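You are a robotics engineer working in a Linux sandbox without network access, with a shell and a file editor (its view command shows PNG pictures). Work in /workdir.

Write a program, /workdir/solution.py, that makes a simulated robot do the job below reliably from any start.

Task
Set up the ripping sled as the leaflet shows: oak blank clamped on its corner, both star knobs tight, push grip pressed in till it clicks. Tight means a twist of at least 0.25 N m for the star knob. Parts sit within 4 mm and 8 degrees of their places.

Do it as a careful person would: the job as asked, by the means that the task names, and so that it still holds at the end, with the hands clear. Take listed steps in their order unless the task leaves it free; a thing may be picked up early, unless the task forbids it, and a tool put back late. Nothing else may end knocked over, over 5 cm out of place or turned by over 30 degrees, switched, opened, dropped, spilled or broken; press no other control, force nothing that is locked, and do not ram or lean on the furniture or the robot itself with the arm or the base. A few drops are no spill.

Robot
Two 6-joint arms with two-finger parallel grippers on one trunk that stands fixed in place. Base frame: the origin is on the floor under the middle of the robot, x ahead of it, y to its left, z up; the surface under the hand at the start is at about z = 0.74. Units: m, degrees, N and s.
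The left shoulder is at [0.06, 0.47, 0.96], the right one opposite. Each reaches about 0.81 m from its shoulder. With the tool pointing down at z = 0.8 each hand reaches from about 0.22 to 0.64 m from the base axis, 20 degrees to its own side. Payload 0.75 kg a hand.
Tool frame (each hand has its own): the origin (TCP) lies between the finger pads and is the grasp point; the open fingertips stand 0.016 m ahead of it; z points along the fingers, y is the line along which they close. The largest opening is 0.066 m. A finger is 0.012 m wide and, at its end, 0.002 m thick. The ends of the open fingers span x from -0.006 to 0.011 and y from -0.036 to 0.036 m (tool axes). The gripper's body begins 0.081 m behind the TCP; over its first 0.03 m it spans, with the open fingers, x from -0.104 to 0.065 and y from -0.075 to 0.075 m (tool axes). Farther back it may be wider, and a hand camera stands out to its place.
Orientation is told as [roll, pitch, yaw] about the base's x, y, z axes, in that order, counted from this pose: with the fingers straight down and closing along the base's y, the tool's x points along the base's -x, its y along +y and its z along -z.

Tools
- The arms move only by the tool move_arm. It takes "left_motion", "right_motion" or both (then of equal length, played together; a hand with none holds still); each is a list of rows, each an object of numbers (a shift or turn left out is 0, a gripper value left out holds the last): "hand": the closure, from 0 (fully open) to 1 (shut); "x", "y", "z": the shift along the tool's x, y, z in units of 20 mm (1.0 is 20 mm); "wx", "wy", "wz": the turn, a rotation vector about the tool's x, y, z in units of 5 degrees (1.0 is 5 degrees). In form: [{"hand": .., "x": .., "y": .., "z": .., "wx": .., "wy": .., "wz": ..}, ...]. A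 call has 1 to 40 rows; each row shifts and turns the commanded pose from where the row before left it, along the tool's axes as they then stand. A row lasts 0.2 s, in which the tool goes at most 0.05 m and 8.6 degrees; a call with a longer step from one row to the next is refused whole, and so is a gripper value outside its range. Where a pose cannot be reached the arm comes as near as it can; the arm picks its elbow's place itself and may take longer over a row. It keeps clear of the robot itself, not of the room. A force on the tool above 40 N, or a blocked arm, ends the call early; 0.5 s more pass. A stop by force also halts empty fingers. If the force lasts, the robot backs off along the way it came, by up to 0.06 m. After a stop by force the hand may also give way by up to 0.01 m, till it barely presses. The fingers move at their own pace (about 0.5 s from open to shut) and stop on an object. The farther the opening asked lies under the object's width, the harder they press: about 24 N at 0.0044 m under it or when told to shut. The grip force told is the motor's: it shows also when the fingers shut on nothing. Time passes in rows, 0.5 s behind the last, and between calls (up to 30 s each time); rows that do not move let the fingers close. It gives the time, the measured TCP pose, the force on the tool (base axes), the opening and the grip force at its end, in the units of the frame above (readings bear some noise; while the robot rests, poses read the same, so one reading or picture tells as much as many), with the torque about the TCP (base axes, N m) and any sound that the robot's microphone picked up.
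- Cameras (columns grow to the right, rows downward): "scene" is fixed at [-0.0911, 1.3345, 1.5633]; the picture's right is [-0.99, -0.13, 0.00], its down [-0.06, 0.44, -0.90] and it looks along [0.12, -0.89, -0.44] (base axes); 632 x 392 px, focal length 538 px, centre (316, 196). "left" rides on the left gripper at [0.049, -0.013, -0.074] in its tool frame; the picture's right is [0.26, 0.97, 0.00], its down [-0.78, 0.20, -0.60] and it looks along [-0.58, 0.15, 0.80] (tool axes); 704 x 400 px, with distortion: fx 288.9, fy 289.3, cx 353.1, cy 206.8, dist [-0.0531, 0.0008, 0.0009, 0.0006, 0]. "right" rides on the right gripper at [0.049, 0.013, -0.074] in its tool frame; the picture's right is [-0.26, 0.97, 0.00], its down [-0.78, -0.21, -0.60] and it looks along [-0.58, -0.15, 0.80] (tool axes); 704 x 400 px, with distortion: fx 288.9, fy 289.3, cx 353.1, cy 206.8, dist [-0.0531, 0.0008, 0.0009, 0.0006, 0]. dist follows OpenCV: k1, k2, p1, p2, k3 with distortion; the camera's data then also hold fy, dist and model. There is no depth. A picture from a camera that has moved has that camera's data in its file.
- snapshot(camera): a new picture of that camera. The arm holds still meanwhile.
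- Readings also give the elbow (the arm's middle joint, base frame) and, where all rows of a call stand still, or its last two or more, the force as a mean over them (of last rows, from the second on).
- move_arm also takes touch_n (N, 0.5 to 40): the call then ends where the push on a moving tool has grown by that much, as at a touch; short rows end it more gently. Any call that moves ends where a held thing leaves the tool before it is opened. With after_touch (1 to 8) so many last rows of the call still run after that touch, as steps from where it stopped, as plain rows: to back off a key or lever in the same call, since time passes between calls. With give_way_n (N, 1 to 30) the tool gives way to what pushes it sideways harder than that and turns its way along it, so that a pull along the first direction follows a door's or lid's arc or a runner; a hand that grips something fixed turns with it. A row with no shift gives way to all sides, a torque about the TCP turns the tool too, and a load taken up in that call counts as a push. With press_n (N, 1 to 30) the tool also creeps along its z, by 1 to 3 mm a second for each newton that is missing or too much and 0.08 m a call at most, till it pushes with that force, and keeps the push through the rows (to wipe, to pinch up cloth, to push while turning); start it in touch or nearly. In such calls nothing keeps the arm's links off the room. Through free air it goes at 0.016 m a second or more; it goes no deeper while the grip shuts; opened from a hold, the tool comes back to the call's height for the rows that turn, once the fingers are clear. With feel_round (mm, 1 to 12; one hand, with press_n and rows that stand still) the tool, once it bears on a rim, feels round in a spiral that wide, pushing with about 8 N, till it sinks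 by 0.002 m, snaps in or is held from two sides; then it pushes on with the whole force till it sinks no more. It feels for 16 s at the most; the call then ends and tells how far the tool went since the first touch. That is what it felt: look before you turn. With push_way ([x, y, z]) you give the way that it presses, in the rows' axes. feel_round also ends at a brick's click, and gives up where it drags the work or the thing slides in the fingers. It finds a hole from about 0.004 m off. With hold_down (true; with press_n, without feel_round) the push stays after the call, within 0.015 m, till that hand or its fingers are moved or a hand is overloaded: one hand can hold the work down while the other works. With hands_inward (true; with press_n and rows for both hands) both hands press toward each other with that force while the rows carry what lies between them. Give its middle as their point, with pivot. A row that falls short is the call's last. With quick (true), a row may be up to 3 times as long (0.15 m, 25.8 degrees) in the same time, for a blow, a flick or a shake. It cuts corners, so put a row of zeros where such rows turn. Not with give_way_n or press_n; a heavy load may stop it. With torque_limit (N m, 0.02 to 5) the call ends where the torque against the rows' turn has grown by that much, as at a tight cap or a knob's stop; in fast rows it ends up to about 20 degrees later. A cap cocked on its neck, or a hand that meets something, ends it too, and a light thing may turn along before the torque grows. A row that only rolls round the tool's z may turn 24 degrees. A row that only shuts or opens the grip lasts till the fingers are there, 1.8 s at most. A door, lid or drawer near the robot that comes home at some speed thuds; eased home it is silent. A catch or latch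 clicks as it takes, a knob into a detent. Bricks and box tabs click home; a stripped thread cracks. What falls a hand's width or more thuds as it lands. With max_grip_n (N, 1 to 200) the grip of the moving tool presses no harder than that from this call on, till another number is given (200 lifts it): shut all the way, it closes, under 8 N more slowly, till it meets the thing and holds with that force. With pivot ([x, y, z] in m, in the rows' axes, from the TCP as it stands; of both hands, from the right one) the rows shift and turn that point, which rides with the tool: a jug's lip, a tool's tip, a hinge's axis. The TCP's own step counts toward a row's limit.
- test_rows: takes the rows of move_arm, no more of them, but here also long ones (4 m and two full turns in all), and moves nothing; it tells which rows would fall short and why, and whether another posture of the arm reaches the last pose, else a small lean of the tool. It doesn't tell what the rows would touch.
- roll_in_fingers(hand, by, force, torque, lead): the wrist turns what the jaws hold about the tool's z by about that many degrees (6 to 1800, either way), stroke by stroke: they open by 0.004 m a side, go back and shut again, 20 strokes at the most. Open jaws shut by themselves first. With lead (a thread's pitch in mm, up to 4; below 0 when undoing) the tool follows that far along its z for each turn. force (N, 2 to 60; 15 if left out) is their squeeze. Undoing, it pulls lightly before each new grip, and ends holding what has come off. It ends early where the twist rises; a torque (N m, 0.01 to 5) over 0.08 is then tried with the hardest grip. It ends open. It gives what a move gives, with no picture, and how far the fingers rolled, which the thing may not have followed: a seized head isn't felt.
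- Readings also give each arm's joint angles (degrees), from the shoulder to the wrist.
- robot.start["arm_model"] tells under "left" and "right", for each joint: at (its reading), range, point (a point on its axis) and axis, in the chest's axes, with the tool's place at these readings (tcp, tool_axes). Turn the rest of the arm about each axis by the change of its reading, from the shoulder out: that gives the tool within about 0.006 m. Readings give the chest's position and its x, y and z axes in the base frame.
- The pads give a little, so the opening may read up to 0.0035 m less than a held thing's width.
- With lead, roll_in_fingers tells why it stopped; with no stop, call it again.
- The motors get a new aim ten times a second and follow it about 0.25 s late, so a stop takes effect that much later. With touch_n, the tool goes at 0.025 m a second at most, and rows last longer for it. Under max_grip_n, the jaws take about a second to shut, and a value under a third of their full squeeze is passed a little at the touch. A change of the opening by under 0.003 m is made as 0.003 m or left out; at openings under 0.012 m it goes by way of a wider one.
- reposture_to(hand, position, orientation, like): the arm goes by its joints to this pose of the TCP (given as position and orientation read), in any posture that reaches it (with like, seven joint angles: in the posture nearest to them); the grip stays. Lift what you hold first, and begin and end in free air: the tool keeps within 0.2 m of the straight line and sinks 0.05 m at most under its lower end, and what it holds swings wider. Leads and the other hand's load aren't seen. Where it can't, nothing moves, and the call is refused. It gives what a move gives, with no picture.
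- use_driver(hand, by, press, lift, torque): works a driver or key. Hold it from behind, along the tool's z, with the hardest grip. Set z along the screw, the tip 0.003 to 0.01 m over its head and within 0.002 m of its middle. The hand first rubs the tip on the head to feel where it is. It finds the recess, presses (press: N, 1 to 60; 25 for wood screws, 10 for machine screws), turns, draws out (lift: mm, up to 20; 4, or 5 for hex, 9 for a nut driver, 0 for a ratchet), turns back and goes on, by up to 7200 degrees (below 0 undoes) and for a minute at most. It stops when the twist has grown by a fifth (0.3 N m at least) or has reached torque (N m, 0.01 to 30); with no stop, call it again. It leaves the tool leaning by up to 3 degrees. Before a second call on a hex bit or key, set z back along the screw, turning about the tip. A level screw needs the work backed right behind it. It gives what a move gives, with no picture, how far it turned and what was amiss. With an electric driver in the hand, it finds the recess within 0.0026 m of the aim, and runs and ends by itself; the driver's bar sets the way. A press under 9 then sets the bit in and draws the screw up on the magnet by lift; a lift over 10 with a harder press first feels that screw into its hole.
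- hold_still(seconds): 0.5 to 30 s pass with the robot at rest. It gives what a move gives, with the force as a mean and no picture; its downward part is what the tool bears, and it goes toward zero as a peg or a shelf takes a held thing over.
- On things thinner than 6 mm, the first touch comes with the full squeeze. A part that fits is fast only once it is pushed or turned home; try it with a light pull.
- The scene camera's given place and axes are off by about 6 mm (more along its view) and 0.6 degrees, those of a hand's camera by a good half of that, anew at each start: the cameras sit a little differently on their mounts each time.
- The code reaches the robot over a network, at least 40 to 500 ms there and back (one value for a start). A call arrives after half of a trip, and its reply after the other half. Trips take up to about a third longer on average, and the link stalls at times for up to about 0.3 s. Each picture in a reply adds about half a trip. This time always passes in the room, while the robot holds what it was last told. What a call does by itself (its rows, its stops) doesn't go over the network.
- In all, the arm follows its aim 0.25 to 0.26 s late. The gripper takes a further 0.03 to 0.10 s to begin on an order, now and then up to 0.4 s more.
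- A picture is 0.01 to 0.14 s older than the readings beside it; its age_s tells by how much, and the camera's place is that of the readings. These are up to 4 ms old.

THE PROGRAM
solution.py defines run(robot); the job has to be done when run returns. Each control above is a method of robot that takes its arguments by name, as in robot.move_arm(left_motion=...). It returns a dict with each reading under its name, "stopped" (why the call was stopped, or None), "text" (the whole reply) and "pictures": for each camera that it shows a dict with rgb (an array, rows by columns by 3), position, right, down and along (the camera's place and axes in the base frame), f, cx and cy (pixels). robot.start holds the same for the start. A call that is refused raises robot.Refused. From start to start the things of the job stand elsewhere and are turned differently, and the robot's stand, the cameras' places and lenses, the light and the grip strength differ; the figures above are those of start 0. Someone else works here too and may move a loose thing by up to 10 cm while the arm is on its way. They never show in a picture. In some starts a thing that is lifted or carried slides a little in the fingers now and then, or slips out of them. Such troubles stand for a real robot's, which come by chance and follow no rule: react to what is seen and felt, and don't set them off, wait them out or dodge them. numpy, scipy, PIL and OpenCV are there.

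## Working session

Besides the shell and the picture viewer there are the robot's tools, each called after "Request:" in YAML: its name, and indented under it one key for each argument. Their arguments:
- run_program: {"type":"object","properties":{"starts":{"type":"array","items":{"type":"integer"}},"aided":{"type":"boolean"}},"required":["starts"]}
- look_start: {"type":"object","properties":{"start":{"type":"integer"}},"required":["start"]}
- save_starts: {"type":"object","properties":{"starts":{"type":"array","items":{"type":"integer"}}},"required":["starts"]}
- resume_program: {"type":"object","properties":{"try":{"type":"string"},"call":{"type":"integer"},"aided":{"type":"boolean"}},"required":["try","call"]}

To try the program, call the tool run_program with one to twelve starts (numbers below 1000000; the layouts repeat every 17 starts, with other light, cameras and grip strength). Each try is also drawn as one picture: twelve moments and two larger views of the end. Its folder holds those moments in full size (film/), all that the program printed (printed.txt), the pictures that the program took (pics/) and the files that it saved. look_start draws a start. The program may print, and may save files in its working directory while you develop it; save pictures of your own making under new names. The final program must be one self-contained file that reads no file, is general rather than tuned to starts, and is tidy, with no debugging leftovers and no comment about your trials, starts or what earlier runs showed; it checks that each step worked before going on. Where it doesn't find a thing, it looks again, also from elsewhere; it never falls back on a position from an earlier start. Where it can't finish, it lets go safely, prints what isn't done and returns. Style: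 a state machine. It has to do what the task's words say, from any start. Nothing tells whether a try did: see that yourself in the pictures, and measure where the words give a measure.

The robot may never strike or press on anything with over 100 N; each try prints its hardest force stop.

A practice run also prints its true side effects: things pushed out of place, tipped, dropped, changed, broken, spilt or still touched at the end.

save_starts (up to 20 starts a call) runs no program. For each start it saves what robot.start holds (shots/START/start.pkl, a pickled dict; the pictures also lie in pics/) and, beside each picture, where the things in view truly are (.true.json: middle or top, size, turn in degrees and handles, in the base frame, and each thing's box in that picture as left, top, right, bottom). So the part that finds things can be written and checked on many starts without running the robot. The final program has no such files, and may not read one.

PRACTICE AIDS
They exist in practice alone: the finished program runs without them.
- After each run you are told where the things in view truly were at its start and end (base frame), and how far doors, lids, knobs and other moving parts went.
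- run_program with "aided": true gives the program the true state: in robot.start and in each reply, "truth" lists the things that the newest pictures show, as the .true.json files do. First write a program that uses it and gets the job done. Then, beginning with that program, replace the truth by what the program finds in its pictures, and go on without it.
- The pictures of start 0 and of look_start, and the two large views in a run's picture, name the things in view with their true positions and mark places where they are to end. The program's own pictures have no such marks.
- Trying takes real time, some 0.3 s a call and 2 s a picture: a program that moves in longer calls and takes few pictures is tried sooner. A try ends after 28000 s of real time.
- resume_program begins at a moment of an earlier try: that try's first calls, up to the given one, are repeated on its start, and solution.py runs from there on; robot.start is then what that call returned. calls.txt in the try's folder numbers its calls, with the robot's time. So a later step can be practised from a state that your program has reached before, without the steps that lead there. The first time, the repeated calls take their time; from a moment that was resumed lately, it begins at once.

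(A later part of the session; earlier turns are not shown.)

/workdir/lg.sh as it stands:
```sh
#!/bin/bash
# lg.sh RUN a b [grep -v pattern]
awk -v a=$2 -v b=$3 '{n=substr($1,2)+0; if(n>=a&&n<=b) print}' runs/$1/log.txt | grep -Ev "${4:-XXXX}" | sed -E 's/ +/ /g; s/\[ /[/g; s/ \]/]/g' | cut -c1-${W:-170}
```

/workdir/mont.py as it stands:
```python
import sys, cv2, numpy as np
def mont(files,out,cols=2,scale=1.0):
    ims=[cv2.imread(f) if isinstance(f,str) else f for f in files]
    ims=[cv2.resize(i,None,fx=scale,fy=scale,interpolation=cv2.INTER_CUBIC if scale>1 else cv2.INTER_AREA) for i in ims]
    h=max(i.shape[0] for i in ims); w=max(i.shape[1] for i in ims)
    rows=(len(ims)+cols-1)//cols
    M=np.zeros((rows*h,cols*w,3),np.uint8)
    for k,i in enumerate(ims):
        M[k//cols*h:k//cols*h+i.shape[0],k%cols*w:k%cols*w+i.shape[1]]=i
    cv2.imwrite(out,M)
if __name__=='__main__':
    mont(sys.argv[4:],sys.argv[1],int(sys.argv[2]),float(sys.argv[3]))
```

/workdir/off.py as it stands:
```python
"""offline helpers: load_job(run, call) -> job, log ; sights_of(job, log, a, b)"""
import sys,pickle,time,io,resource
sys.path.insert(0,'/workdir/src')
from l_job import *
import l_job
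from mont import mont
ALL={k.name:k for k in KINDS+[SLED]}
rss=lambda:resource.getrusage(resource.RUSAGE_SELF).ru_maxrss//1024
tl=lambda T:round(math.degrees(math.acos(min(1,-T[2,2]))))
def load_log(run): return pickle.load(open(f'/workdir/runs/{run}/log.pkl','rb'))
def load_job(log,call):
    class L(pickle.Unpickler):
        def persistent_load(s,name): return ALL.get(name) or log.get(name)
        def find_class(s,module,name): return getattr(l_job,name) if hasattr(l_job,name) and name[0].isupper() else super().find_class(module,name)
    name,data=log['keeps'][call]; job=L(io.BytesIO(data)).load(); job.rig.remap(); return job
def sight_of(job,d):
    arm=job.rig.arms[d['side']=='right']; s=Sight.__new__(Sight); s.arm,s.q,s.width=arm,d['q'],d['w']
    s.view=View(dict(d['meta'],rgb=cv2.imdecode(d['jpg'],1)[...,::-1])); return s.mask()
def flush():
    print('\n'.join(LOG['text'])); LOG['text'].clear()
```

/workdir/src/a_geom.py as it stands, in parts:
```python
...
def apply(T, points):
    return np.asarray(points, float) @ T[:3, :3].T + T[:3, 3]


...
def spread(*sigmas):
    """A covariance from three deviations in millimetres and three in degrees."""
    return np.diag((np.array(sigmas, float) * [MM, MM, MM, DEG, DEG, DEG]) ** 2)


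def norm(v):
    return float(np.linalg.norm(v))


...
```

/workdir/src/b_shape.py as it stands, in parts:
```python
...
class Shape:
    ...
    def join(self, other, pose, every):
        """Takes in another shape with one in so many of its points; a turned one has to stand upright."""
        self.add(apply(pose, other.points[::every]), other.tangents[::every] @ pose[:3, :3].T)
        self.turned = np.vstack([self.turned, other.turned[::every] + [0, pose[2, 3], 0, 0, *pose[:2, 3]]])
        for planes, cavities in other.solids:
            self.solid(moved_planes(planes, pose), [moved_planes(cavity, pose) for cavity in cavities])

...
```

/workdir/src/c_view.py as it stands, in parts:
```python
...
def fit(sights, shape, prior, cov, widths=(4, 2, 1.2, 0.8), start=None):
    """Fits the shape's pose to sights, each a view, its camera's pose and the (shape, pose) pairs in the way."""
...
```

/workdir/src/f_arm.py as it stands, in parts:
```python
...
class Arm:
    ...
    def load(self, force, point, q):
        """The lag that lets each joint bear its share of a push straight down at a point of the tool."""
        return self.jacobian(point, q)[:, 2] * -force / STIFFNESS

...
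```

```bash
cd /workdir && cat src/d_hand.py src/b_shape.py; cat show.py; cat t13.py
```

```text
from c_view import *


# ---------------------------------------------------------------- the gripper

OPEN = 0.0661
TIP = 0.016
TIP_X = 0.0036
PAD = np.array([TIP_X, 0, TIP - 4 * MM])
# A finger's corners in millimetres: x, distance out from its pad, z.
FINGER_EDGES = [((-1.3, -0.3, 16.0), (8.4, -0.3, 16.0)), ((-1.3, -0.3, 16.0), (-22.9, 6.0, -43.3)),
                ((8.4, 2.3, 16.0), (17.3, 21.4, -28.3)), ((2.4, 1.8, -1.7), (-12.8, 6.0, -43.3)),
                ((2.4, 1.8, -1.7), (9.5, 5.5, -38.3))]
FINGER_BLADE = [(-1.3, -0.3, 16), (8.4, -0.3, 16), (8.4, 2.3, 16), (-1.3, 2.3, 16), (19, 5, -34), (18.5, 24, -34),
                (-30, 8, -62), (-20, 30, -62), (16, 8, -62), (16, 34, -62)]
FINGER_ROOT = [(x, y, z) for y in (6, 28) for x, z in ((19, -34), (27, -42), (28, -51), (22, -58), (14, -70), (-10, -70))]


def on_fingers(corners, width):
    """The corners on both fingers at this opening, in the tool's frame."""
    points = np.array(corners, float) * MM + [0, width / 2, 0]
    return points, points * [1, -1, 1]


def finger_shape(width):
    shape = Shape(1.5 * MM)
    for edge in FINGER_EDGES:
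        for a, b in on_fingers(edge, width):
            shape.line(a, b)
    return shape


def free_pixels(view, mount, width):
    """Marks the pixels that the fingers don't cover."""
    free = np.ones(view.free.shape, np.uint8)
    share = np.linspace(0, 1, 9)[:, None, None, None]
    for corners in (FINGER_BLADE, FINGER_ROOT):
        for points in on_fingers(corners, width):
            seen = apply(inv(mount), (points[:, None] * share + points[None] * (1 - share)).reshape(-1, 3))
            seen = seen[np.hypot(seen[:, 0], seen[:, 1]) < 2 * seen[:, 2]]
            if len(seen):
                cv2.fillConvexPoly(free, cv2.convexHull(np.rint(view.pixels(seen)).astype(np.int32)), 0)
    return cv2.erode(free, np.ones((5, 5), np.uint8))


def find_mount(views, width, told):
    """Where the camera truly sits in the tool's frame, from the fingers' edges in its pictures."""
    shape = finger_shape(width)
    across, along = np.arange(-10, 10.1, 2) * MM, np.arange(-24, 24.1, 3) * MM
    motions = np.array([shift(*told[:3, :3] @ (x, y, z)) for x in across for y in across for z in along])
    scores = sum(scan(view, shape, inv(told), motions, 9, 100) for view in views)
    sights = [(view, told, []) for view in views]
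    best = max((fit(sights, shape, np.eye(4), spread(8, 8, 8, 0.5, 0.5, 0.5), (5, 3, 2, 1.2, 0.8, 0.8), motion)
                for motion in peaks(scores, motions, 5, 3 * MM)), key=lambda match: match.score)
    return inv(best.pose) @ told, best.score
from a_geom import *


# ---------------------------------------------------------------- shapes

def prism_planes(outline, z0, z1):
    """Half-spaces n.p <= d of an upright prism over a convex, anticlockwise outline."""
    a = np.asarray(outline, float)
    along = unit(np.roll(a, -1, 0) - a)
    n = np.c_[along[:, 1], -along[:, 0]]
    sides = np.c_[n, np.zeros(len(a)), (n * a).sum(1)]
    return np.vstack([sides, [0, 0, 1, z1], [0, 0, -1, -z0]])


def moved_planes(planes, pose):
    normals = planes[:, :3] @ pose[:3, :3].T
    return np.c_[normals, planes[:, 3] + normals @ pose[:3, 3]]


def rectangle(size_x, size_y, x=0.0, y=0.0):
    return np.array([[-1, -1], [1, -1], [1, 1], [-1, 1]]) * [size_x / 2, size_y / 2] + [x, y]


def polygon(radius, x=0.0, y=0.0, sides=12, turn=0.0):
    a = np.arange(sides) * 2 * math.pi / sides + turn
    return np.c_[x + radius * np.cos(a), y + radius * np.sin(a)]


def entry_exit(planes, starts, end):
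    """The span of each segment from starts to end that lies within a convex solid."""
    room = planes[:, 3] - starts @ planes[:, :3].T
    rate = room - (planes[:, 3] - planes[:, :3] @ end)
    rate[np.abs(rate) < 1e-12] = 1e-12
    t = room / rate
    return (np.maximum(np.where(rate < 0, t, -1).max(1), 0), np.minimum(np.where(rate > 0, t, 2).min(1), 1))


class Shape:
    """A rigid thing as its creases, its turned surfaces and its convex solids with their cavities."""

    def __init__(self, spacing=1.5 * MM):
        self.spacing = spacing
        self.points = np.zeros((0, 3))
        self.tangents = np.zeros((0, 3))
        self.turned = np.zeros((0, 6))
        self.solids = []

    def add(self, points, tangents):
        self.points = np.vstack([self.points, points])
        self.tangents = np.vstack([self.tangents, np.broadcast_to(tangents, points.shape)])

    def line(self, a, b):
        a, b = np.array(a, float), np.array(b, float)
        count = max(1, round(norm(b - a) / self.spacing) - 1)
        self.add(a + np.outer(np.arange(1, count + 1) / (count + 1), b - a), unit(b - a))

    def loop(self, outline, z):
        for a, b in zip(outline, np.roll(outline, -1, 0)):
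            self.line([*a, z], [*b, z])

    def circle(self, radius, z, x=0.0, y=0.0):
        count = max(20, round(2 * math.pi * radius / self.spacing))
        ring = polygon(1, sides=count)
        self.add(np.c_[ring * radius + [x, y], np.full(count, z)], np.c_[-ring[:, 1], ring[:, 0], np.zeros(count)])

    def cage(self, outline, z0, z1):
        self.loop(outline, z0)
        self.loop(outline, z1)
        for corner in outline:
            self.line([*corner, z0], [*corner, z1])

    def solid(self, planes, cavities=()):
        self.solids.append((planes, list(cavities)))

    def lathe(self, profile, x=0.0, y=0.0):
        """A turned surface; the profile lists (radius, height) going upward."""
        profile = np.asarray(profile, float)
        for a, b in zip(profile, profile[1:]):
            count = max(1, round(norm(b - a) / self.spacing))
            at = a + np.outer((np.arange(count) + 0.5) / count, b - a)
            along = unit(b - a)
            self.turned = np.vstack([self.turned, np.c_[at, np.tile([along[1], -along[0], x, y], (count, 1))]])

    def rod(self, radius, z0, z1, x=0.0, y=0.0, cavities=()):
        self.circle(radius, z0, x, y)
        self.circle(radius, z1, x, y)
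        self.lathe([(radius, z0), (radius, z1)], x, y)
        self.solid(prism_planes(polygon(radius, x, y), z0, z1), cavities)

    def join(self, other, pose, every):
        """Takes in another shape with one in so many of its points; a turned one has to stand upright."""
        self.add(apply(pose, other.points[::every]), other.tangents[::every] @ pose[:3, :3].T)
        self.turned = np.vstack([self.turned, other.turned[::every] + [0, pose[2, 3], 0, 0, *pose[:2, 3]]])
        for planes, cavities in other.solids:
            self.solid(moved_planes(planes, pose), [moved_planes(cavity, pose) for cavity in cavities])

    def cloud(self, sides=8):
        """Points on all creases and turned surfaces."""
        r, z, _, _, x, y = self.turned[::2].T
        return np.vstack([self.points] + [np.c_[x + r * c, y + r * s, z] for c, s in polygon(1, sides=sides)])

    def hides(self, points, eye):
        """Which of the points the shape hides from the eye."""
        hidden = np.zeros(len(points), bool)
        least = 0.7 * MM / np.linalg.norm(points - eye, axis=1)
        for planes, cavities in self.solids:
            t0, t1 = entry_exit(planes, points, eye)
            hit = np.flatnonzero((t1 - t0 > least) & ~hidden)
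            for cavity in cavities:
                if len(hit):
                    c0, c1 = entry_exit(cavity, points[hit], eye)
                    open_span = np.maximum(np.minimum(c1, t1[hit]) - np.maximum(c0, t0[hit]), 0)
                    hit = hit[t1[hit] - t0[hit] - open_span > least[hit]]
            hidden[hit] = True
        return hidden

    def outlines(self, eye):
        """The points and tangents of all creases and contours that face the eye."""
        r, z, nr, nz, x, y = self.turned.T
        reach = np.hypot(eye[0] - x, eye[1] - y)
        cosine = (nr * r - nz * (eye[2] - z)) / (nr * reach + 1e-12)
        ok = np.abs(cosine) < 0.98
        r, z, nr, nz, x, y = np.tile(self.turned[ok], (2, 1)).T
        half = np.arccos(cosine[ok])
        angle = np.arctan2(eye[1] - y, eye[0] - x) + np.r_[half, -half]
        c, s = np.cos(angle), np.sin(angle)
        contour = np.c_[x + r * c, y + r * s, z]
        points = np.vstack([self.points, contour])
        tangents = np.vstack([self.tangents, unit(np.cross(np.c_[nr * c, nr * s, nz], contour - eye))])
        seen = ~self.hides(points, eye)
        return points[seen], tangents[seen]
"""show.py RUN n1,n2,tag,... [cols] [scale] [crop]"""
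from dev import *
from e_parts import *
K={k.name:k for k in KINDS+[SLED]}
log=pickle.load(open('runs/'+sys.argv[1]+'/log.pkl','rb'))
tags=sys.argv[2].split(','); ims=[]; first=min(c['n'] for c in log['calls']+log['pics'])-1
import glob
for d in log['pics']:
    if d['tag'] in tags or str(d['n']) in tags:
        if 'jpg' in d: bgr=cv2.imdecode(d['jpg'],1)
        else:
            import json
            f=min(glob.glob(f"runs/{sys.argv[1]}/pics/*_{d['side']}.json"),key=lambda f:norm(np.array(json.load(open(f))['position'])-d['meta']['position'])); bgr=cv2.imread(f[:-4]+'png')
        v=View(dict(d['meta'],rgb=bgr[...,::-1])); v.free=free_pixels(v,d['seat'],d['w'])
        im=draw(v,[(K[k].shape,inv(d['cam'])@P) for k,P in d['items']] if 'raw' not in tags else [],float(sys.argv[4]) if len(sys.argv)>4 else 1,.65,eval(sys.argv[5]) if len(sys.argv)>5 else (100,0,604,300))
        cv2.putText(im,f"{d['n']} {d['tag']}",(5,18),0,.6,(0,0,255),2); ims.append(im)
mont(ims,'v/a.png',int(sys.argv[3]) if len(sys.argv)>3 else 3)
from off import *
for run in sys.argv[1:]:
    log=load_log(run); n=sorted(log['keeps'])[1]; job=load_job(log,n); rig=job.rig; old=rig.things[1:]; rig.things=rig.things[:1]
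    sights=[sight_of(job,d) for d in log['pics'] if d['n']<=n]; was=[l for l in log['text'] if 'found' in l]; del log; t0=time.process_time()
    rig.take_stock(sights); new=list(LOG['text']); LOG['text'].clear(); rig.map_table(sights)
    print(run,len(old),len(rig.things)-1,'rss',rss(),'cpu',round(time.process_time()-t0), 'max dist',max(min(norm(t.middle-o.middle) for o in old if o.kind is t.kind) for t in rig.things[1:])/MM)
    print(' '.join(l.split('found')[1].split('[')[0].split()[-1] for l in was[:16])); print(' '.join(l.split('found')[1].split('[')[0].split()[-1] for l in new))
```

```bash
cd /workdir && W=170 ./lg.sh 022_start127 486 512; echo; W=170 ./lg.sh 022_start131 410 432; echo;  W=170 ./lg.sh 022_start135 480 505; ls runs/022_start127; sed -n 1,60p runs/022_start127/printed.txt | cut -c1-200
```

```text
[488] sled 0.79 294 [0.7 -0.4 -0.2 -0. -0.1 0.]
[488] SEATED? clamp bar 0.80 173 [-1. 0.5 -0.3 0. 0.3 -0.] free 0.81 [-0.6 0.5 -1.2 0.1 0. -0.]
[488] TICK t 824
[488] DONE clamp bar
[488] CHOOSE t 824
[488] PLAN clamp bar [652.3 129.9 749.3] left tilt 43 > 43 pad [-21.6 -0.4 12.] cost 16.94 to [506.8 -39.8 811.7]
[488] FETCH t 824
[491] locate clamp bar 0.85 289 [0.2 -0.5 -0.5 -0.1 0. 0.3]
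[491] CHOOSE t 832
[491] PLAN clamp bar [651.8 130. 748.1] left tilt 31 ~ 31 pad [17.4 -0.4 12.] cost 20.55 to [350. -79. 740.6]
[491] FETCH t 832
[494] locate clamp bar 0.87 273 [0.1 0.6 -0.6 0.1 -0. 0.1]
[494] CHOOSE t 842
[494] TROUBLE the clamp bar isn't where it was
[494] RECOVER t 842
[496] CHOOSE t 846
[496] SEEK t 846
[503] found clamp bar 0.77 [652.5 129.9 749.1] lying 0
[503] CHOOSE t 859
[503] PLAN clamp bar [652.5 129.9 749.1] left tilt 37 > 37 pad [-21.6 -0.4 12.] cost 17.26 to [506.8 -39.8 811.7]
[503] FETCH t 859
[506] locate clamp bar 0.84 288 [0.4 -0.7 -0.3 -0.1 0. -0.]
[509] locate clamp bar 0.73 491 [0.1 0.1 -0.4 -0.2 0. 0.1]
[512] settled [-0.6 0.4 -0.9 0.3 0.4 0.3] 2

[412] sled 0.72 290 [-0.5 0.2 -0.1 0. 0. 0.1]
[412] SEATED? clamp bar 0.70 172 [-1.3 0.7 -0.2 -0.1 0.2 -1.5] free 0.70 [-0.8 0.5 -1.4 -1.1 -0.3 -1.7]
[412] TICK t 624
[412] DONE clamp bar
[412] CHOOSE t 624
[412] PLAN clamp bar [570.8 99.7 747.4] left tilt 30 > 30 pad [0. -0. 8.5] cost 6.85 to [445.9 4.1 810.6]
[412] FETCH t 624
[415] locate clamp bar 0.74 169 [0.6 -0.5 -0.6 -0. -0. 0.3]
[418] askew 0.35 0.37 [-0.6 -0. -2.5 -0.5 1.5 0.]
[418] locate clamp bar 0.35 373 [0. -0. -0.6 -0. -0. -0.]
[418] TROUBLE the clamp bar isn't where it was
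[418] RECOVER t 633
[421] CHOOSE t 637
[421] SEEK t 637
[428] found clamp bar 0.78 [593. 43.4 747.1] lying 0
[428] CHOOSE t 646
[428] PLAN clamp bar [593. 43.4 747.1] left tilt 42 > 42 pad [-22. 0. 12.] cost 9.71 to [445.9 4.1 810.6]
[428] FETCH t 646
[431] locate clamp bar 0.82 286 [-0.1 -0.4 -0.3 -0.1 -0. -0.1]

[480] CHECK t 949
[483] sled 0.73 261 [0.1 0.1 -0.2 -0. -0. -0.]
[483] SEATED? clamp bar 0.68 244 [-1.3 0.7 -0.2 0.4 0.2 0.2] free 0.71 [-2.4 0.7 2.1 1.9 1.8 0.2]
[483] TICK t 952
[483] DONE clamp bar
[483] CHOOSE t 952
[483] PLAN clamp bar [406. 461.6 746.1] left tilt 0 ~ 0 pad [0. 0. 8.5] cost 6.22 to [326. 103.9 738.4]
[483] FETCH t 952
[486] locate clamp bar 0.67 174 [1.4 -0.2 -0.2 -0. -0. 0.1]
[489] askew 0.28 0.33 [1.7 0.2 -3.6 -0.2 -2.7 0.1]
[489] locate clamp bar 0.33 430 [1.7 0.2 -3.6 -0.2 -2.7 0.1]
[489] TROUBLE the clamp bar isn't where it was
[489] RECOVER t 964
[491] CHOOSE t 967
[491] SEEK t 967
[498] found clamp bar 0.81 [414.3 543.5 746.4] lying 0
[498] CHOOSE t 981
[498] PLAN clamp bar [414.3 543.5 746.4] left tilt 0 ~ 0 pad [0. 0. 8.5] cost 6.08 to [326. 103.9 738.4]
[498] FETCH t 981
[501] locate clamp bar 0.70 177 [0.6 -0.4 -0.1 -0. -0. -0.2]
[504] locate clamp bar 0.72 431 [-0.1 0.3 0.2 0. -0. 0.1]
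calls.txt
film
film.png
log.pkl
log.txt
pics
printed.txt
solution.py
The sled is set up.
[102] TROUBLE the vee block isn't in its seat
[494] TROUBLE the clamp bar isn't where it was
[517]    SLID clamp bar 0.79 113 [11.6 -0.1  7.2 -1.1 -4.4  0.9] [0.54, 0.79, 0.72, 0.73]
[602]    NOT IN [ 1.1  0.9 11.1] [ 0.2  0.8 -0.5]
[864]    TWIST 0.52 after 9.09 in all 2209.15
[915] TROUBLE a star knob isn't to be found
[933] TROUBLE the star knob isn't where it was
[982] TROUBLE the star knob isn't where it was
[1228]    TWIST 0.08 after 50.46 in all 1911.17
[1282]    TWIST 0.44 after 47.41 in all 2261.77
[1303]    TWIST 0.50 after 12.87 in all 2222.02
[1307] END cpu 239 t 2404
```

```bash
cd /workdir && cat > t24.py <<'EOF'
from off import *
for run in sys.argv[1:]:
    log=load_log(run); ks=sorted(log['keeps']); out=[]
    for i,d in enumerate(log['pics']):
        if d['tag']!='locate': continue
        n=max(k for k in ks if k<=d['n']); job=load_job(log,n)
        name,pose=d['items'][-1]; kind=ALL[name]
        s=sight_of(job,d); others=[(ALL[k].shape,p) for k,p in d['things'] if not (k==name and norm(apply(p,kind.middle)-apply(pose,kind.middle))<0.02)]
        m=fit([(s.view,d['cam'],others)],kind.shape,pose,spread(1,1,1,1,1,1),(1.2,.8))
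        joint=[l for l in log['text'] if l.startswith(f"[{d['n']}]    locate")]
        out.append(f"{name[-6:]}:{m.score:.2f}/{m.count}({joint[-1].split('[')[1].split()[-2] if joint else ''})"+('*' if m.score<.55 else ''))
    print(run,' '.join(out))
EOF
./py t24.py 022_start131 022_start132 022_start135 022_start133
```

```text
022_start131  block:0.76/248(0.75)  block:0.76/248(0.75)  block:0.76/248(0.75)  block:0.76/248(0.74) d stop:0.70/183(0.67) d stop:0.70/183(0.67) d stop:0.76/183(0.74) d stop:0.71/183(0.69) h grip:0.82/185(0.81) h grip:0.71/158(0.73) h grip:0.72/183(0.70) h grip:0.74/78(0.62) h grip:0.86/37(0.88) l post:0.68/214(0.67) l post:0.70/209(0.69) l post:0.73/218(0.72) l post:0.76/216(0.70) blank:0.74/62(0.75) blank:0.66/142(0.71) mp bar:0.69/175(0.69) mp bar:0.69/252(0.64) mp bar:0.78/170(0.74) mp bar:0.04/204(0.35)* mp bar:0.84/286(0.82) mp bar:0.69/204(0.70) washer:0.58/104(0.60) washer:0.60/104(0.59) washer:0.92/104(0.88) washer:0.74/104(0.79) washer:0.97/104(0.97) washer:0.51/104(0.74)* r knob:0.73/204(0.70) r knob:0.56/203(0.60) r knob:0.74/202(0.71) r knob:0.60/207(0.60)
022_start132 mp bar:0.89/281(0.85) mp bar:0.91/204(0.84)  block:0.85/248(0.85)  block:0.87/187(0.70)  block:0.83/256(0.82)  block:0.80/256(0.80)  block:0.88/248(0.88)  block:0.04/199(0.50)*  block:0.12/186(0.12)*  block:0.87/298(0.87)  block:0.89/248(0.81) d stop:0.78/183(0.75) d stop:0.93/141(0.81) d stop:0.91/141(0.91) d stop:0.83/183(0.82) h grip:0.76/186(0.77) h grip:0.63/225(0.68) h grip:0.75/189(0.76) h grip:0.75/186(0.71) h grip:0.81/191(0.80) h grip:0.80/76(0.77) h grip:0.89/74(0.87) l post:0.74/218(0.74) l post:0.73/209(0.72) l post:0.68/214(0.69) l post:0.73/205(0.70) l post:0.69/250(0.69) l post:0.64/196(0.65) l post:0.65/245(0.67) l post:0.70/211(0.67) blank:0.85/64(0.78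) blank:0.77/141(0.77) mp bar:0.88/230(0.89) mp bar:0.85/268(0.82) mp bar:0.85/174(0.82) mp bar:0.78/204(0.77) washer:0.77/104(0.78) washer:0.68/104(0.72) washer:0.93/104(0.93) washer:0.77/104(0.78) r knob:0.79/204(0.79) r knob:0.75/204(0.75) r knob:0.75/200(0.74) r knob:0.72/214(0.69)
022_start135  block:0.79/248(0.79)  block:0.79/248(0.69)  block:0.85/256(0.84)  block:0.80/256(0.80)  block:0.85/248(0.85)  block:0.81/248(0.80) d stop:0.87/183(0.85) d stop:0.76/183(0.72) d stop:0.88/183(0.87) d stop:0.76/183(0.53) d stop:0.75/183(0.71) d stop:0.79/183(0.74) h grip:0.80/188(0.79) h grip:0.81/188(0.80) h grip:0.82/189(0.81) h grip:0.75/168(0.69) h grip:0.84/192(0.82) h grip:0.77/56(0.72) h grip:0.78/126(0.78) l post:0.81/218(0.81) l post:0.79/204(0.57) l post:0.72/217(0.73) l post:0.76/210(0.74) l post:0.74/217(0.73) l post:0.78/211(0.56) blank:0.86/104(0.75) blank:0.67/145(0.73) mp bar:0.86/177(0.86) mp bar:0.80/249(0.76) mp bar:0.65/174(0.67) mp bar:0.02/257(0.33)* mp bar:0.70/177(0.70) mp bar:0.72/255(0.72) mp bar:0.92/251(0.81) mp bar:0.82/264(0.65) washer:0.72/104(0.74) washer:0.73/104(0.68) washer:0.64/104(0.66) washer:0.82/104(0.69) r knob:0.73/200(0.72) r knob:0.65/213(0.64) r knob:0.82/202(0.79) r knob:0.83/191(0.79)
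022_start133  block:0.71/248(0.71)  block:0.69/248(0.66)  block:0.77/248(0.77)  block:0.78/248(0.77)  block:0.71/182(0.71)  block:0.68/256(0.60)  block:0.70/256(0.69)  block:0.75/256(0.68)  block:0.76/248(0.77)  block:0.81/248(0.77) d stop:0.72/183(0.72) d stop:0.70/183(0.68) d stop:0.74/183(0.69) d stop:0.68/183(0.69) h grip:0.73/190(0.72) h grip:0.78/74(0.69) h grip:0.73/127(0.74) l post:0.63/215(0.63) l post:0.51/212(0.57)* l post:0.69/214(0.69) l post:0.71/209(0.59) blank:0.74/243(0.71) blank:0.69/215(0.67) mp bar:0.87/251(0.86) mp bar:0.76/204(0.76) mp bar:0.74/183(0.72) mp bar:0.75/180(0.76) mp bar:0.74/315(0.68) mp bar:0.88/246(0.88) mp bar:0.82/288(0.76) mp bar:0.79/166(0.80) mp bar:0.73/275(0.73) washer:0.74/104(0.75) washer:0.69/104(0.70) washer:0.76/104(0.76) washer:0.73/104(0.63) r knob:0.80/204(0.79) r knob:0.69/215(0.69) r knob:0.73/202(0.71) r knob:0.70/194(0.63) r knob:0.74/205(0.73) r knob:0.73/192(0.49)
```

```bash
cd /workdir && grep -n "found\|TROUBLE" runs/022_start134/log.txt | sed -n 17,60p | cut -c1-150; grep -n "found" runs/022_start127/log.txt | cut -c1-150; cat src/a_geom.py | sed -n 1,109p
```

```text
59:[73] TROUBLE stopped in row 6 (left hand): the held thing left the tool; the commanded pose is now the measured one
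63:[82] found vee block 0.58 [841.4 474.  754.5] lying 0
90:[112] TROUBLE the vee block isn't where it was
94:[141] found vee block 0.83 [504.2 196.4 759.1] lying 2
754:[1115] TROUBLE the vee block isn't where it was
758:[1124] found vee block 0.68 [375.9 -53.1 758.9] lying 2
1070:[1542] TROUBLE stopped in row 11 (right hand): the held thing left the tool; the commanded pose is now the measured one
1074:[1551] found washer 0.78 [ 419.  -346.2  742.1] lying 0
1076:[1551] TROUBLE the washer isn't where it was
1080:[1560] found washer 0.88 [ 418.8 -346.1  742.5] lying 0
1633:[2325] TROUBLE the washer isn't where it was
1637:[2335] found washer 0.90 [350.9  -2.2 743.4] lying 0
1735:[2469] TROUBLE stopped in row 6 (left hand): the held thing left the tool; the commanded pose is now the measured one
1739:[2478] found washer 0.62 [ 377.3 -302.1  753.8] lying 1
1745:[2482] TROUBLE the washer isn't where it was
1749:[2495] found washer 0.55 [ 454.4 -306.8  739. ] lying 0
1751:[2495] TROUBLE the washer isn't where it was
1755:[2545] TROUBLE a washer isn't to be found
1759:[2595] TROUBLE a washer isn't to be found
1763:[2609] found washer 0.49 [ 379.4 -298.7  754.5] lying 0
1769:[2613] TROUBLE the washer isn't where it was
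1773:[2662] TROUBLE a washer isn't to be found
1777:[2712] TROUBLE a washer isn't to be found
35:[60] found rack 0.77 [ 528.5 -255.3  749.8] lying 0
36:[60] found washer rail 0.61 [ 355.4 -256.   746.3] lying 0
37:[60] found blank 0.73 [331.3  44.1 755.2] lying 0
38:[60] found clamp bar 0.82 [652.3 129.9 749.3] lying 0
39:[60] found clamp bar 0.82 [548.1 274.  748.5] lying 0
40:[60] found vee block 0.77 [435.7 415.6 756.5] lying 0
41:[60] found vee block 0.75 [314.1 272.7 755.7] lying 0
42:[60] found end stop 0.76 [368.8 330.7 767.1] lying 0
43:[60] found end stop 0.76 [572.8 369.2 766.6] lying 0
44:[60] found heel post 0.71 [ 606.6 -186.6  778.9] lying 0
45:[60] found heel post 0.68 [ 663.3 -211.7  778.9] lying 0
46:[60] found push grip 0.70 [ 501.3 -301.3  760.3] lying 0
47:[60] found star knob 0.76 [ 381.3 -175.   753. ] lying 0
48:[60] found washer 0.84 [ 327.4 -256.1  755. ] lying 0
49:[60] found washer 0.82 [ 386.2 -256.5  755.1] lying 0
376:[503] found clamp bar 0.77 [652.5 129.9 749.1] lying 0
641:[915] TROUBLE a star knob isn't to be found
645:[929] found star knob 0.46 [534.5 430.3 753.8] lying 1
655:[982] found star knob 0.54 [419.1 -96.6 755. ] lying 1
661:[1013] found star knob 0.70 [ 333.6 -311.4  751.7] lying 0
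import functools
import itertools
import math

import cv2
import numpy as np
from scipy.spatial.transform import Rotation

MM = 0.001
DEG = math.pi / 180
UP = np.array([0.0, 0.0, 1.0])


# ---------------------------------------------------------------- rigid motions

def rot(vector):
    return cv2.Rodrigues(np.asarray(vector, float))[0]


def rot_x(a):
    c, s = math.cos(a), math.sin(a)
    return np.array([[1, 0, 0], [0, c, -s], [0, s, c]])


def rot_y(a):
    c, s = math.cos(a), math.sin(a)
    return np.array([[c, 0, s], [0, 1, 0], [-s, 0, c]])


def rot_z(a):
    c, s = math.cos(a), math.sin(a)
    return np.array([[c, -s, 0], [s, c, 0], [0, 0, 1]])


def rotvec(R):
    v = np.array([R[2, 1] - R[1, 2], R[0, 2] - R[2, 0], R[1, 0] - R[0, 1]]) / 2
    s, c = math.sqrt(v @ v), (R[0, 0] + R[1, 1] + R[2, 2] - 1) / 2
    if c < -0.9:
        return Rotation.from_matrix(R).as_rotvec()
    return v if s < 1e-9 else v * math.atan2(s, c) / s


def frame(R=None, p=(0, 0, 0)):
    T = np.eye(4)
    if R is not None:
        T[:3, :3] = R
    T[:3, 3] = p
    return T


def shift(x=0.0, y=0.0, z=0.0):
    return frame(None, (x, y, z))


def inv(T):
    return frame(T[:3, :3].T, -T[:3, :3].T @ T[:3, 3])


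def apply(T, points):
    return np.asarray(points, float) @ T[:3, :3].T + T[:3, 3]


def nudge(step):
    """The small motion given as three shifts and a rotation vector."""
    return frame(rot(step[3:]), step[:3])


def gap(A, B):
    """The small motion, in A's axes, that takes A to B."""
    D = inv(A) @ B
    return np.r_[D[:3, 3], rotvec(D[:3, :3])]


def skew(v):
    return np.array([[0, -v[2], v[1]], [v[2], 0, -v[0]], [-v[1], v[0], 0]])


def adjoint(T):
    """Maps a small motion from T's own axes into those that T is given in."""
    A = np.zeros((6, 6))
    A[:3, :3] = A[3:, 3:] = T[:3, :3]
    A[:3, 3:] = skew(T[:3, 3]) @ T[:3, :3]
    return A


def spread(*sigmas):
    """A covariance from three deviations in millimetres and three in degrees."""
    return np.diag((np.array(sigmas, float) * [MM, MM, MM, DEG, DEG, DEG]) ** 2)


def norm(v):
    return float(np.linalg.norm(v))


def unit(v):
    v = np.asarray(v, float)
    return v / np.maximum(np.linalg.norm(v, axis=-1, keepdims=True), 1e-12)


def wrap(a, period=2 * math.pi):
    return (a + period / 2) % period - period / 2


def heading(v):
    return math.atan2(v[1], v[0])


def circle(count):
    return np.arange(count) * 2 * math.pi / count
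```

```bash
cd /workdir && cat shots/0/pics/*scene*.true.json | head -c 3000; echo; ./py - <<'EOF'
import json,glob,numpy as np
# extents of the kit over all layouts
import collections
r=collections.defaultdict(list)
for n in range(17):
    for f in glob.glob(f'/workdir/shots/{n}/pics/*.true.json'):
        d=json.load(open(f)); d=d['things'] if isinstance(d,dict) and 'things' in d else d
        for t in d:
            p=t.get('middle') or t.get('top')
            if p: r[t['name']].append(p)
for k,v in r.items():
    v=np.array(v); print(k,len(v),v.min(0),v.max(0), np.hypot(v[:,0]-.06,abs(v[:,1])-.47).max().round(2))
EOF
```

```text
{"time_s": 0.0, "things": [{"name": "vee block", "centre": [0.354, 0.306, 0.755], "size": [0.036, 0.048, 0.03], "yaw": 127.0, "tilt": 0, "foot_top_z": [0.74, 0.77], "box": [186, 289, 210, 312]}, {"name": "end stop", "centre": [0.27, 0.108, 0.766], "size": [0.016, 0.03, 0.052], "yaw": -84.0, "tilt": 0, "foot_top_z": [0.74, 0.792], "box": [246, 248, 258, 267]}, {"name": "heel post", "centre": [0.305, -0.371, 0.777], "size": [0.022, 0.022, 0.075], "yaw": 108.0, "tilt": 0, "foot_top_z": [0.74, 0.815], "box": [274, 172, 280, 192]}, {"name": "clamp bar", "centre": [0.601, 0.106, 0.748], "size": [0.024, 0.1, 0.016], "yaw": 57.0, "tilt": 0, "foot_top_z": [0.74, 0.756], "box": [126, 242, 154, 262]}, {"name": "washer", "centre": [0.272, -0.31, 0.753], "size": [0.024, 0.024, 0.002], "yaw": -90.0, "tilt": 0, "foot_top_z": [0.752, 0.754]}, {"name": "vee block", "centre": [0.407, 0.209, 0.755], "size": [0.036, 0.048, 0.03], "yaw": 29.0, "tilt": 0, "foot_top_z": [0.74, 0.77], "box": [183, 266, 200, 287]}, {"name": "end stop", "centre": [0.309, 0.393, 0.766], "size": [0.016, 0.03, 0.052], "yaw": -140.0, "tilt": 0, "foot_top_z": [0.74, 0.792], "box": [197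, 308, 210, 335]}, {"name": "heel post", "centre": [0.547, -0.241, 0.777], "size": [0.022, 0.022, 0.075], "yaw": -81.0, "tilt": 0, "foot_top_z": [0.74, 0.815], "box": [195, 182, 203, 203]}, {"name": "clamp bar", "centre": [0.589, 0.21, 0.748], "size": [0.024, 0.1, 0.016], "yaw": -169.0, "tilt": 0, "foot_top_z": [0.74, 0.756], "box": [116, 260, 136, 286]}, {"name": "washer", "centre": [0.328, -0.31, 0.753], "size": [0.024, 0.024, 0.002], "yaw": -90.0, "tilt": 0, "foot_top_z": [0.752, 0.754]}, {"name": "short oak blank", "centre": [0.328, -0.055, 0.755], "size": [0.239, 0.03, 0.03], "yaw": -88.0, "tilt": 0, "foot_top_z": [0.74, 0.77], "box": [232, 208, 261, 255]}, {"name": "star knob", "centre": [0.494, -0.236, 0.751], "size": [0.039, 0.039, 0.023], "yaw": -93.0, "tilt": 0, "foot_top_z": [0.74, 0.763], "box": [208, 196, 220, 205]}, {"name": "star knob", "centre": [0.608, -0.154, 0.751], "size": [0.039, 0.039, 0.023], "yaw": 36.0, "tilt": 0, "foot_top_z": [0.74, 0.763], "box": [166, 204, 179, 214]}, {"name": "push grip", "centre": [0.364, -0.303, 0.755], "size": [0.035, 0.035, 0.077], "yaw": 150.0, "tilt": 83, "foot_top_z": [0.731, 0.779], "box": [252, 186, 262, 202]}, {"name": "ripping sled", "centre": [0.442, -0.025, 0.79], "size": [0.3, 0.129, 0.094], "yaw": -90.0, "tilt": 0, "foot_top_z": [0.743, 0.837], "box": [168, 197, 243, 264]}, {"name": "rubber ring", "centre": [0.488, 0.382, 0.744], "size": [0.032, 0.03, 0.008], "yaw": -90.0, "tilt": 0, "foot_top_z": [0.74, 0.748], "box": [126, 312, 140, 324]}]}
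```

```bash
cd /workdir && ./py - <<'EOF'
import json,glob,numpy as np
import collections
r=collections.defaultdict(list)
for n in range(17):
    for f in glob.glob(f'/workdir/shots/{n}/pics/*.true.json'):
        d=json.load(open(f))['things']
        for t in d:
            p=t.get('centre') or t.get('top')
            if p: r[t['name']].append(p)
for k,v in r.items():
    v=np.array(v); print(k,len(v),v.min(0),v.max(0), np.hypot(v[:,0]-.06,abs(v[:,1])-.47).max().round(2))
EOF
./py show.py 022_start134 2472,2474,2476,2478,2482,2490 3 1 "(0,0,704,400)"; grep -n "2469\]\|247.\]\|246[0-9]\]" runs/022_start134/log.txt | cut -c1-200; ./py - <<'EOF'
import pickle
l=pickle.load(open('/workdir/runs/022_start134/log.pkl','rb'))
print([d['n'] for d in l['pics'] if 2460<d['n']<2560])
EOF
```

```text
vee block 99 [ 0.291 -0.109  0.755] [0.637 0.474 0.755] 0.7
end stop 102 [ 0.27  -0.124  0.766] [0.707 0.41  0.766] 0.74
heel post 102 [ 0.285 -0.476  0.777] [0.694 0.012 0.777] 0.74
clamp bar 102 [ 0.296 -0.083  0.748] [0.716 0.46  0.748] 0.71
washer 87 [ 0.267 -0.408  0.752] [ 0.434 -0.159  0.753] 0.44
short oak blank 51 [ 0.29  -0.189  0.755] [0.416 0.107 0.755] 0.53
star knob 102 [ 0.279 -0.415  0.751] [0.665 0.077 0.751] 0.72
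push grip 51 [ 0.364 -0.336  0.755] [0.713 0.004 0.76 ] 0.74
ripping sled 42 [ 0.442 -0.125  0.79 ] [0.542 0.125 0.79 ] 0.62
rubber ring 57 [0.488 0.282 0.744] [0.602 0.482 0.744] 0.55
leaflet 3 [ 0.816 -0.238  0.873] [ 0.816 -0.238  0.873] 0.79
walnut socket knob 3 [0.615 0.482 0.757] [0.615 0.482 0.757] 0.56
1728:[2460]    askew 0.84 0.85 [ 0.   0.1 -0.1 -0.   0.4 -0. ]
1729:[2460]    locate washer 0.84 208 [ 0.1  0.1 -0.1  0.   0.  -0. ]
1730:[2463]    settled [-0.7 -0.6  0.  -0.2  0.1 -0. ] 2
1731:[2465]    grip 21.60 of 24.00 tool moved [-0.5  0.8  0.2 -0.1 -0.1 -0.1]
1732:[2466] CARRY t 3792
1733:[2468]    behold washer 0.80 76 [-0.2  0.   0.1  0.1 -1.1  0. ] [0.8, 0.8, 0.72, 0.73]
1734:[2468] SET_DOWN t 3793
1735:[2469] TROUBLE stopped in row 6 (left hand): the held thing left the tool; the commanded pose is now the measured one
1736:[2469] RECOVER t 3796
1737:[2471] CHOOSE t 3798
1738:[2471] SEEK t 3798
1739:[2478] found washer 0.62 [ 377.3 -302.1  753.8] lying 1
1740:[2478] CHOOSE t 3807
1741:[2478] PLAN washer [ 377.3 -302.1  753.8] right tilt 19 > 48 pad [-0.  0.  3.] cost 4.72 to [496.8  42.8 827.1]
1742:[2478] FETCH t 3807
[2468, 2474, 2476, 2478, 2482, 2487, 2489, 2491, 2495, 2501, 2503, 2505, 2509, 2513, 2515, 2517, 2519, 2521, 2523, 2525, 2527, 2531, 2533, 2535, 2537, 2539, 2541, 2543, 2545, 2551, 2553, 2555, 2559]
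```

View /workdir/v/a.png

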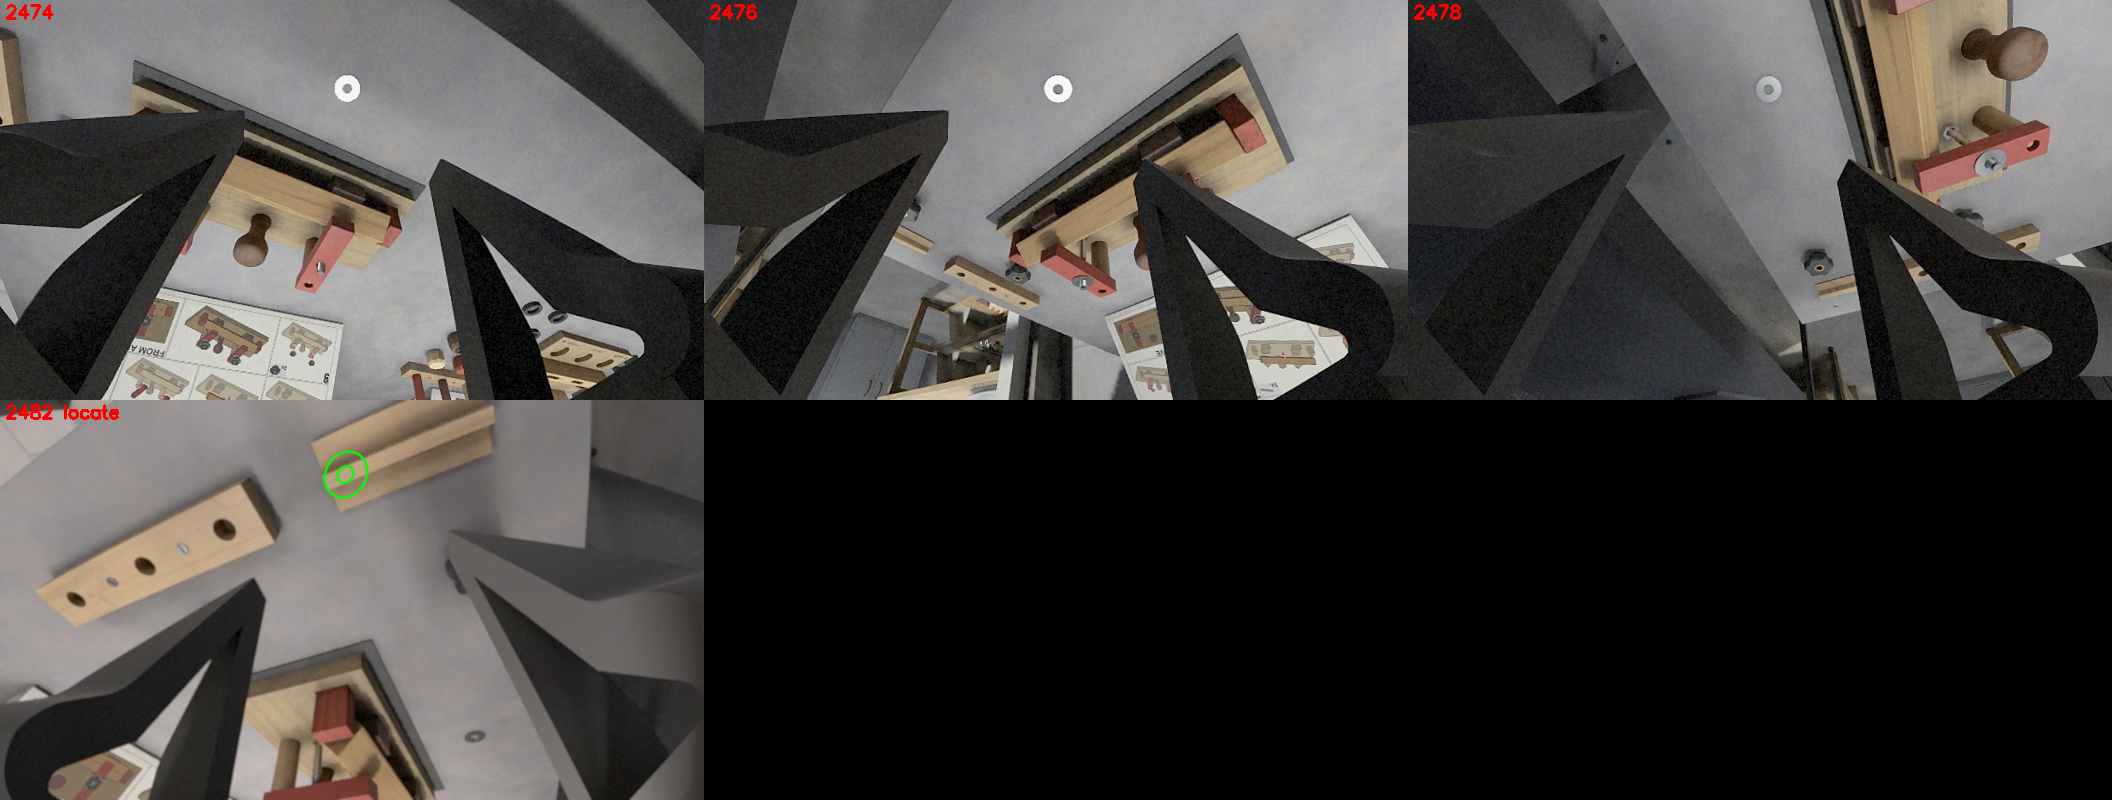

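```bash
cd /workdir && cp -r src old_src9 && grep -h HEARD runs/02*/log.txt | cut -d']' -f2- | sort | uniq -c | sort -rn | head; cat ed.py; cat build.py; cat lg.sh
```

```text
     13     HEARD snap
      1     HEARD thud
def sub(path, old, new, count=1):
    p='/workdir/src/'+path+('' if path.endswith('.py') else '.py'); s=open(p).read()
    assert s.count(old)>=1, ('missing', path, old[:70])
    assert count!=1 or s.count(old)==1, ('twice', path, old[:70])
    open(p,'w').write(s.replace(old,new))
def method(path, name, new, indent='    '):
    """replaces a whole def"""
    import re
    p='/workdir/src/'+path+('' if path.endswith('.py') else '.py'); s=open(p).read()
    m=re.search(r'^'+indent+r'def '+name+r'\(.*?(?=\n+'+(indent+r'(def |# ---|@)|\n\n\n\S|' if indent else r'(def |class |# ---|@|[A-Z_]+ = )|')+r'\n*\Z)',s,re.S|re.M)
    assert m,('no def',name)
    open(p,'w').write(s[:m.start()]+new.strip('\n')+s[m.end():] if new else s[:m.start()].rstrip('\n')+s[m.end():])
"""python build.py [final] [lastletter extra.py ...]: lines ending in #dev are dropped from the final build"""
import sys,glob,re
args=sys.argv[1:]; final=bool(args) and args[0]=='final'; args=args[final:]
out=[]
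files=sorted(glob.glob('/workdir/src/[a-z]_*.py'))
if args: files=[f for f in files if f.split('/')[-1][0]<=args[0]]+args[1:]
for f in files:
    s=open(f).read(); s=re.sub(r'^from [a-z]_\w+ import \*\n+','',s)
    if final: s='\n'.join(l for l in s.split('\n') if not l.rstrip().endswith('#dev'))
    out.append(s.strip('\n'))
open('/workdir/solution.py','w').write('\n\n\n'.join(out)+'\n')
#!/bin/bash
# lg.sh RUN a b [grep -v pattern]
awk -v a=$2 -v b=$3 '{n=substr($1,2)+0; if(n>=a&&n<=b) print}' runs/$1/log.txt | grep -Ev "${4:-XXXX}" | sed -E 's/ +/ /g; s/\[ /[/g; s/ \]/]/g' | cut -c1-${W:-170}
```

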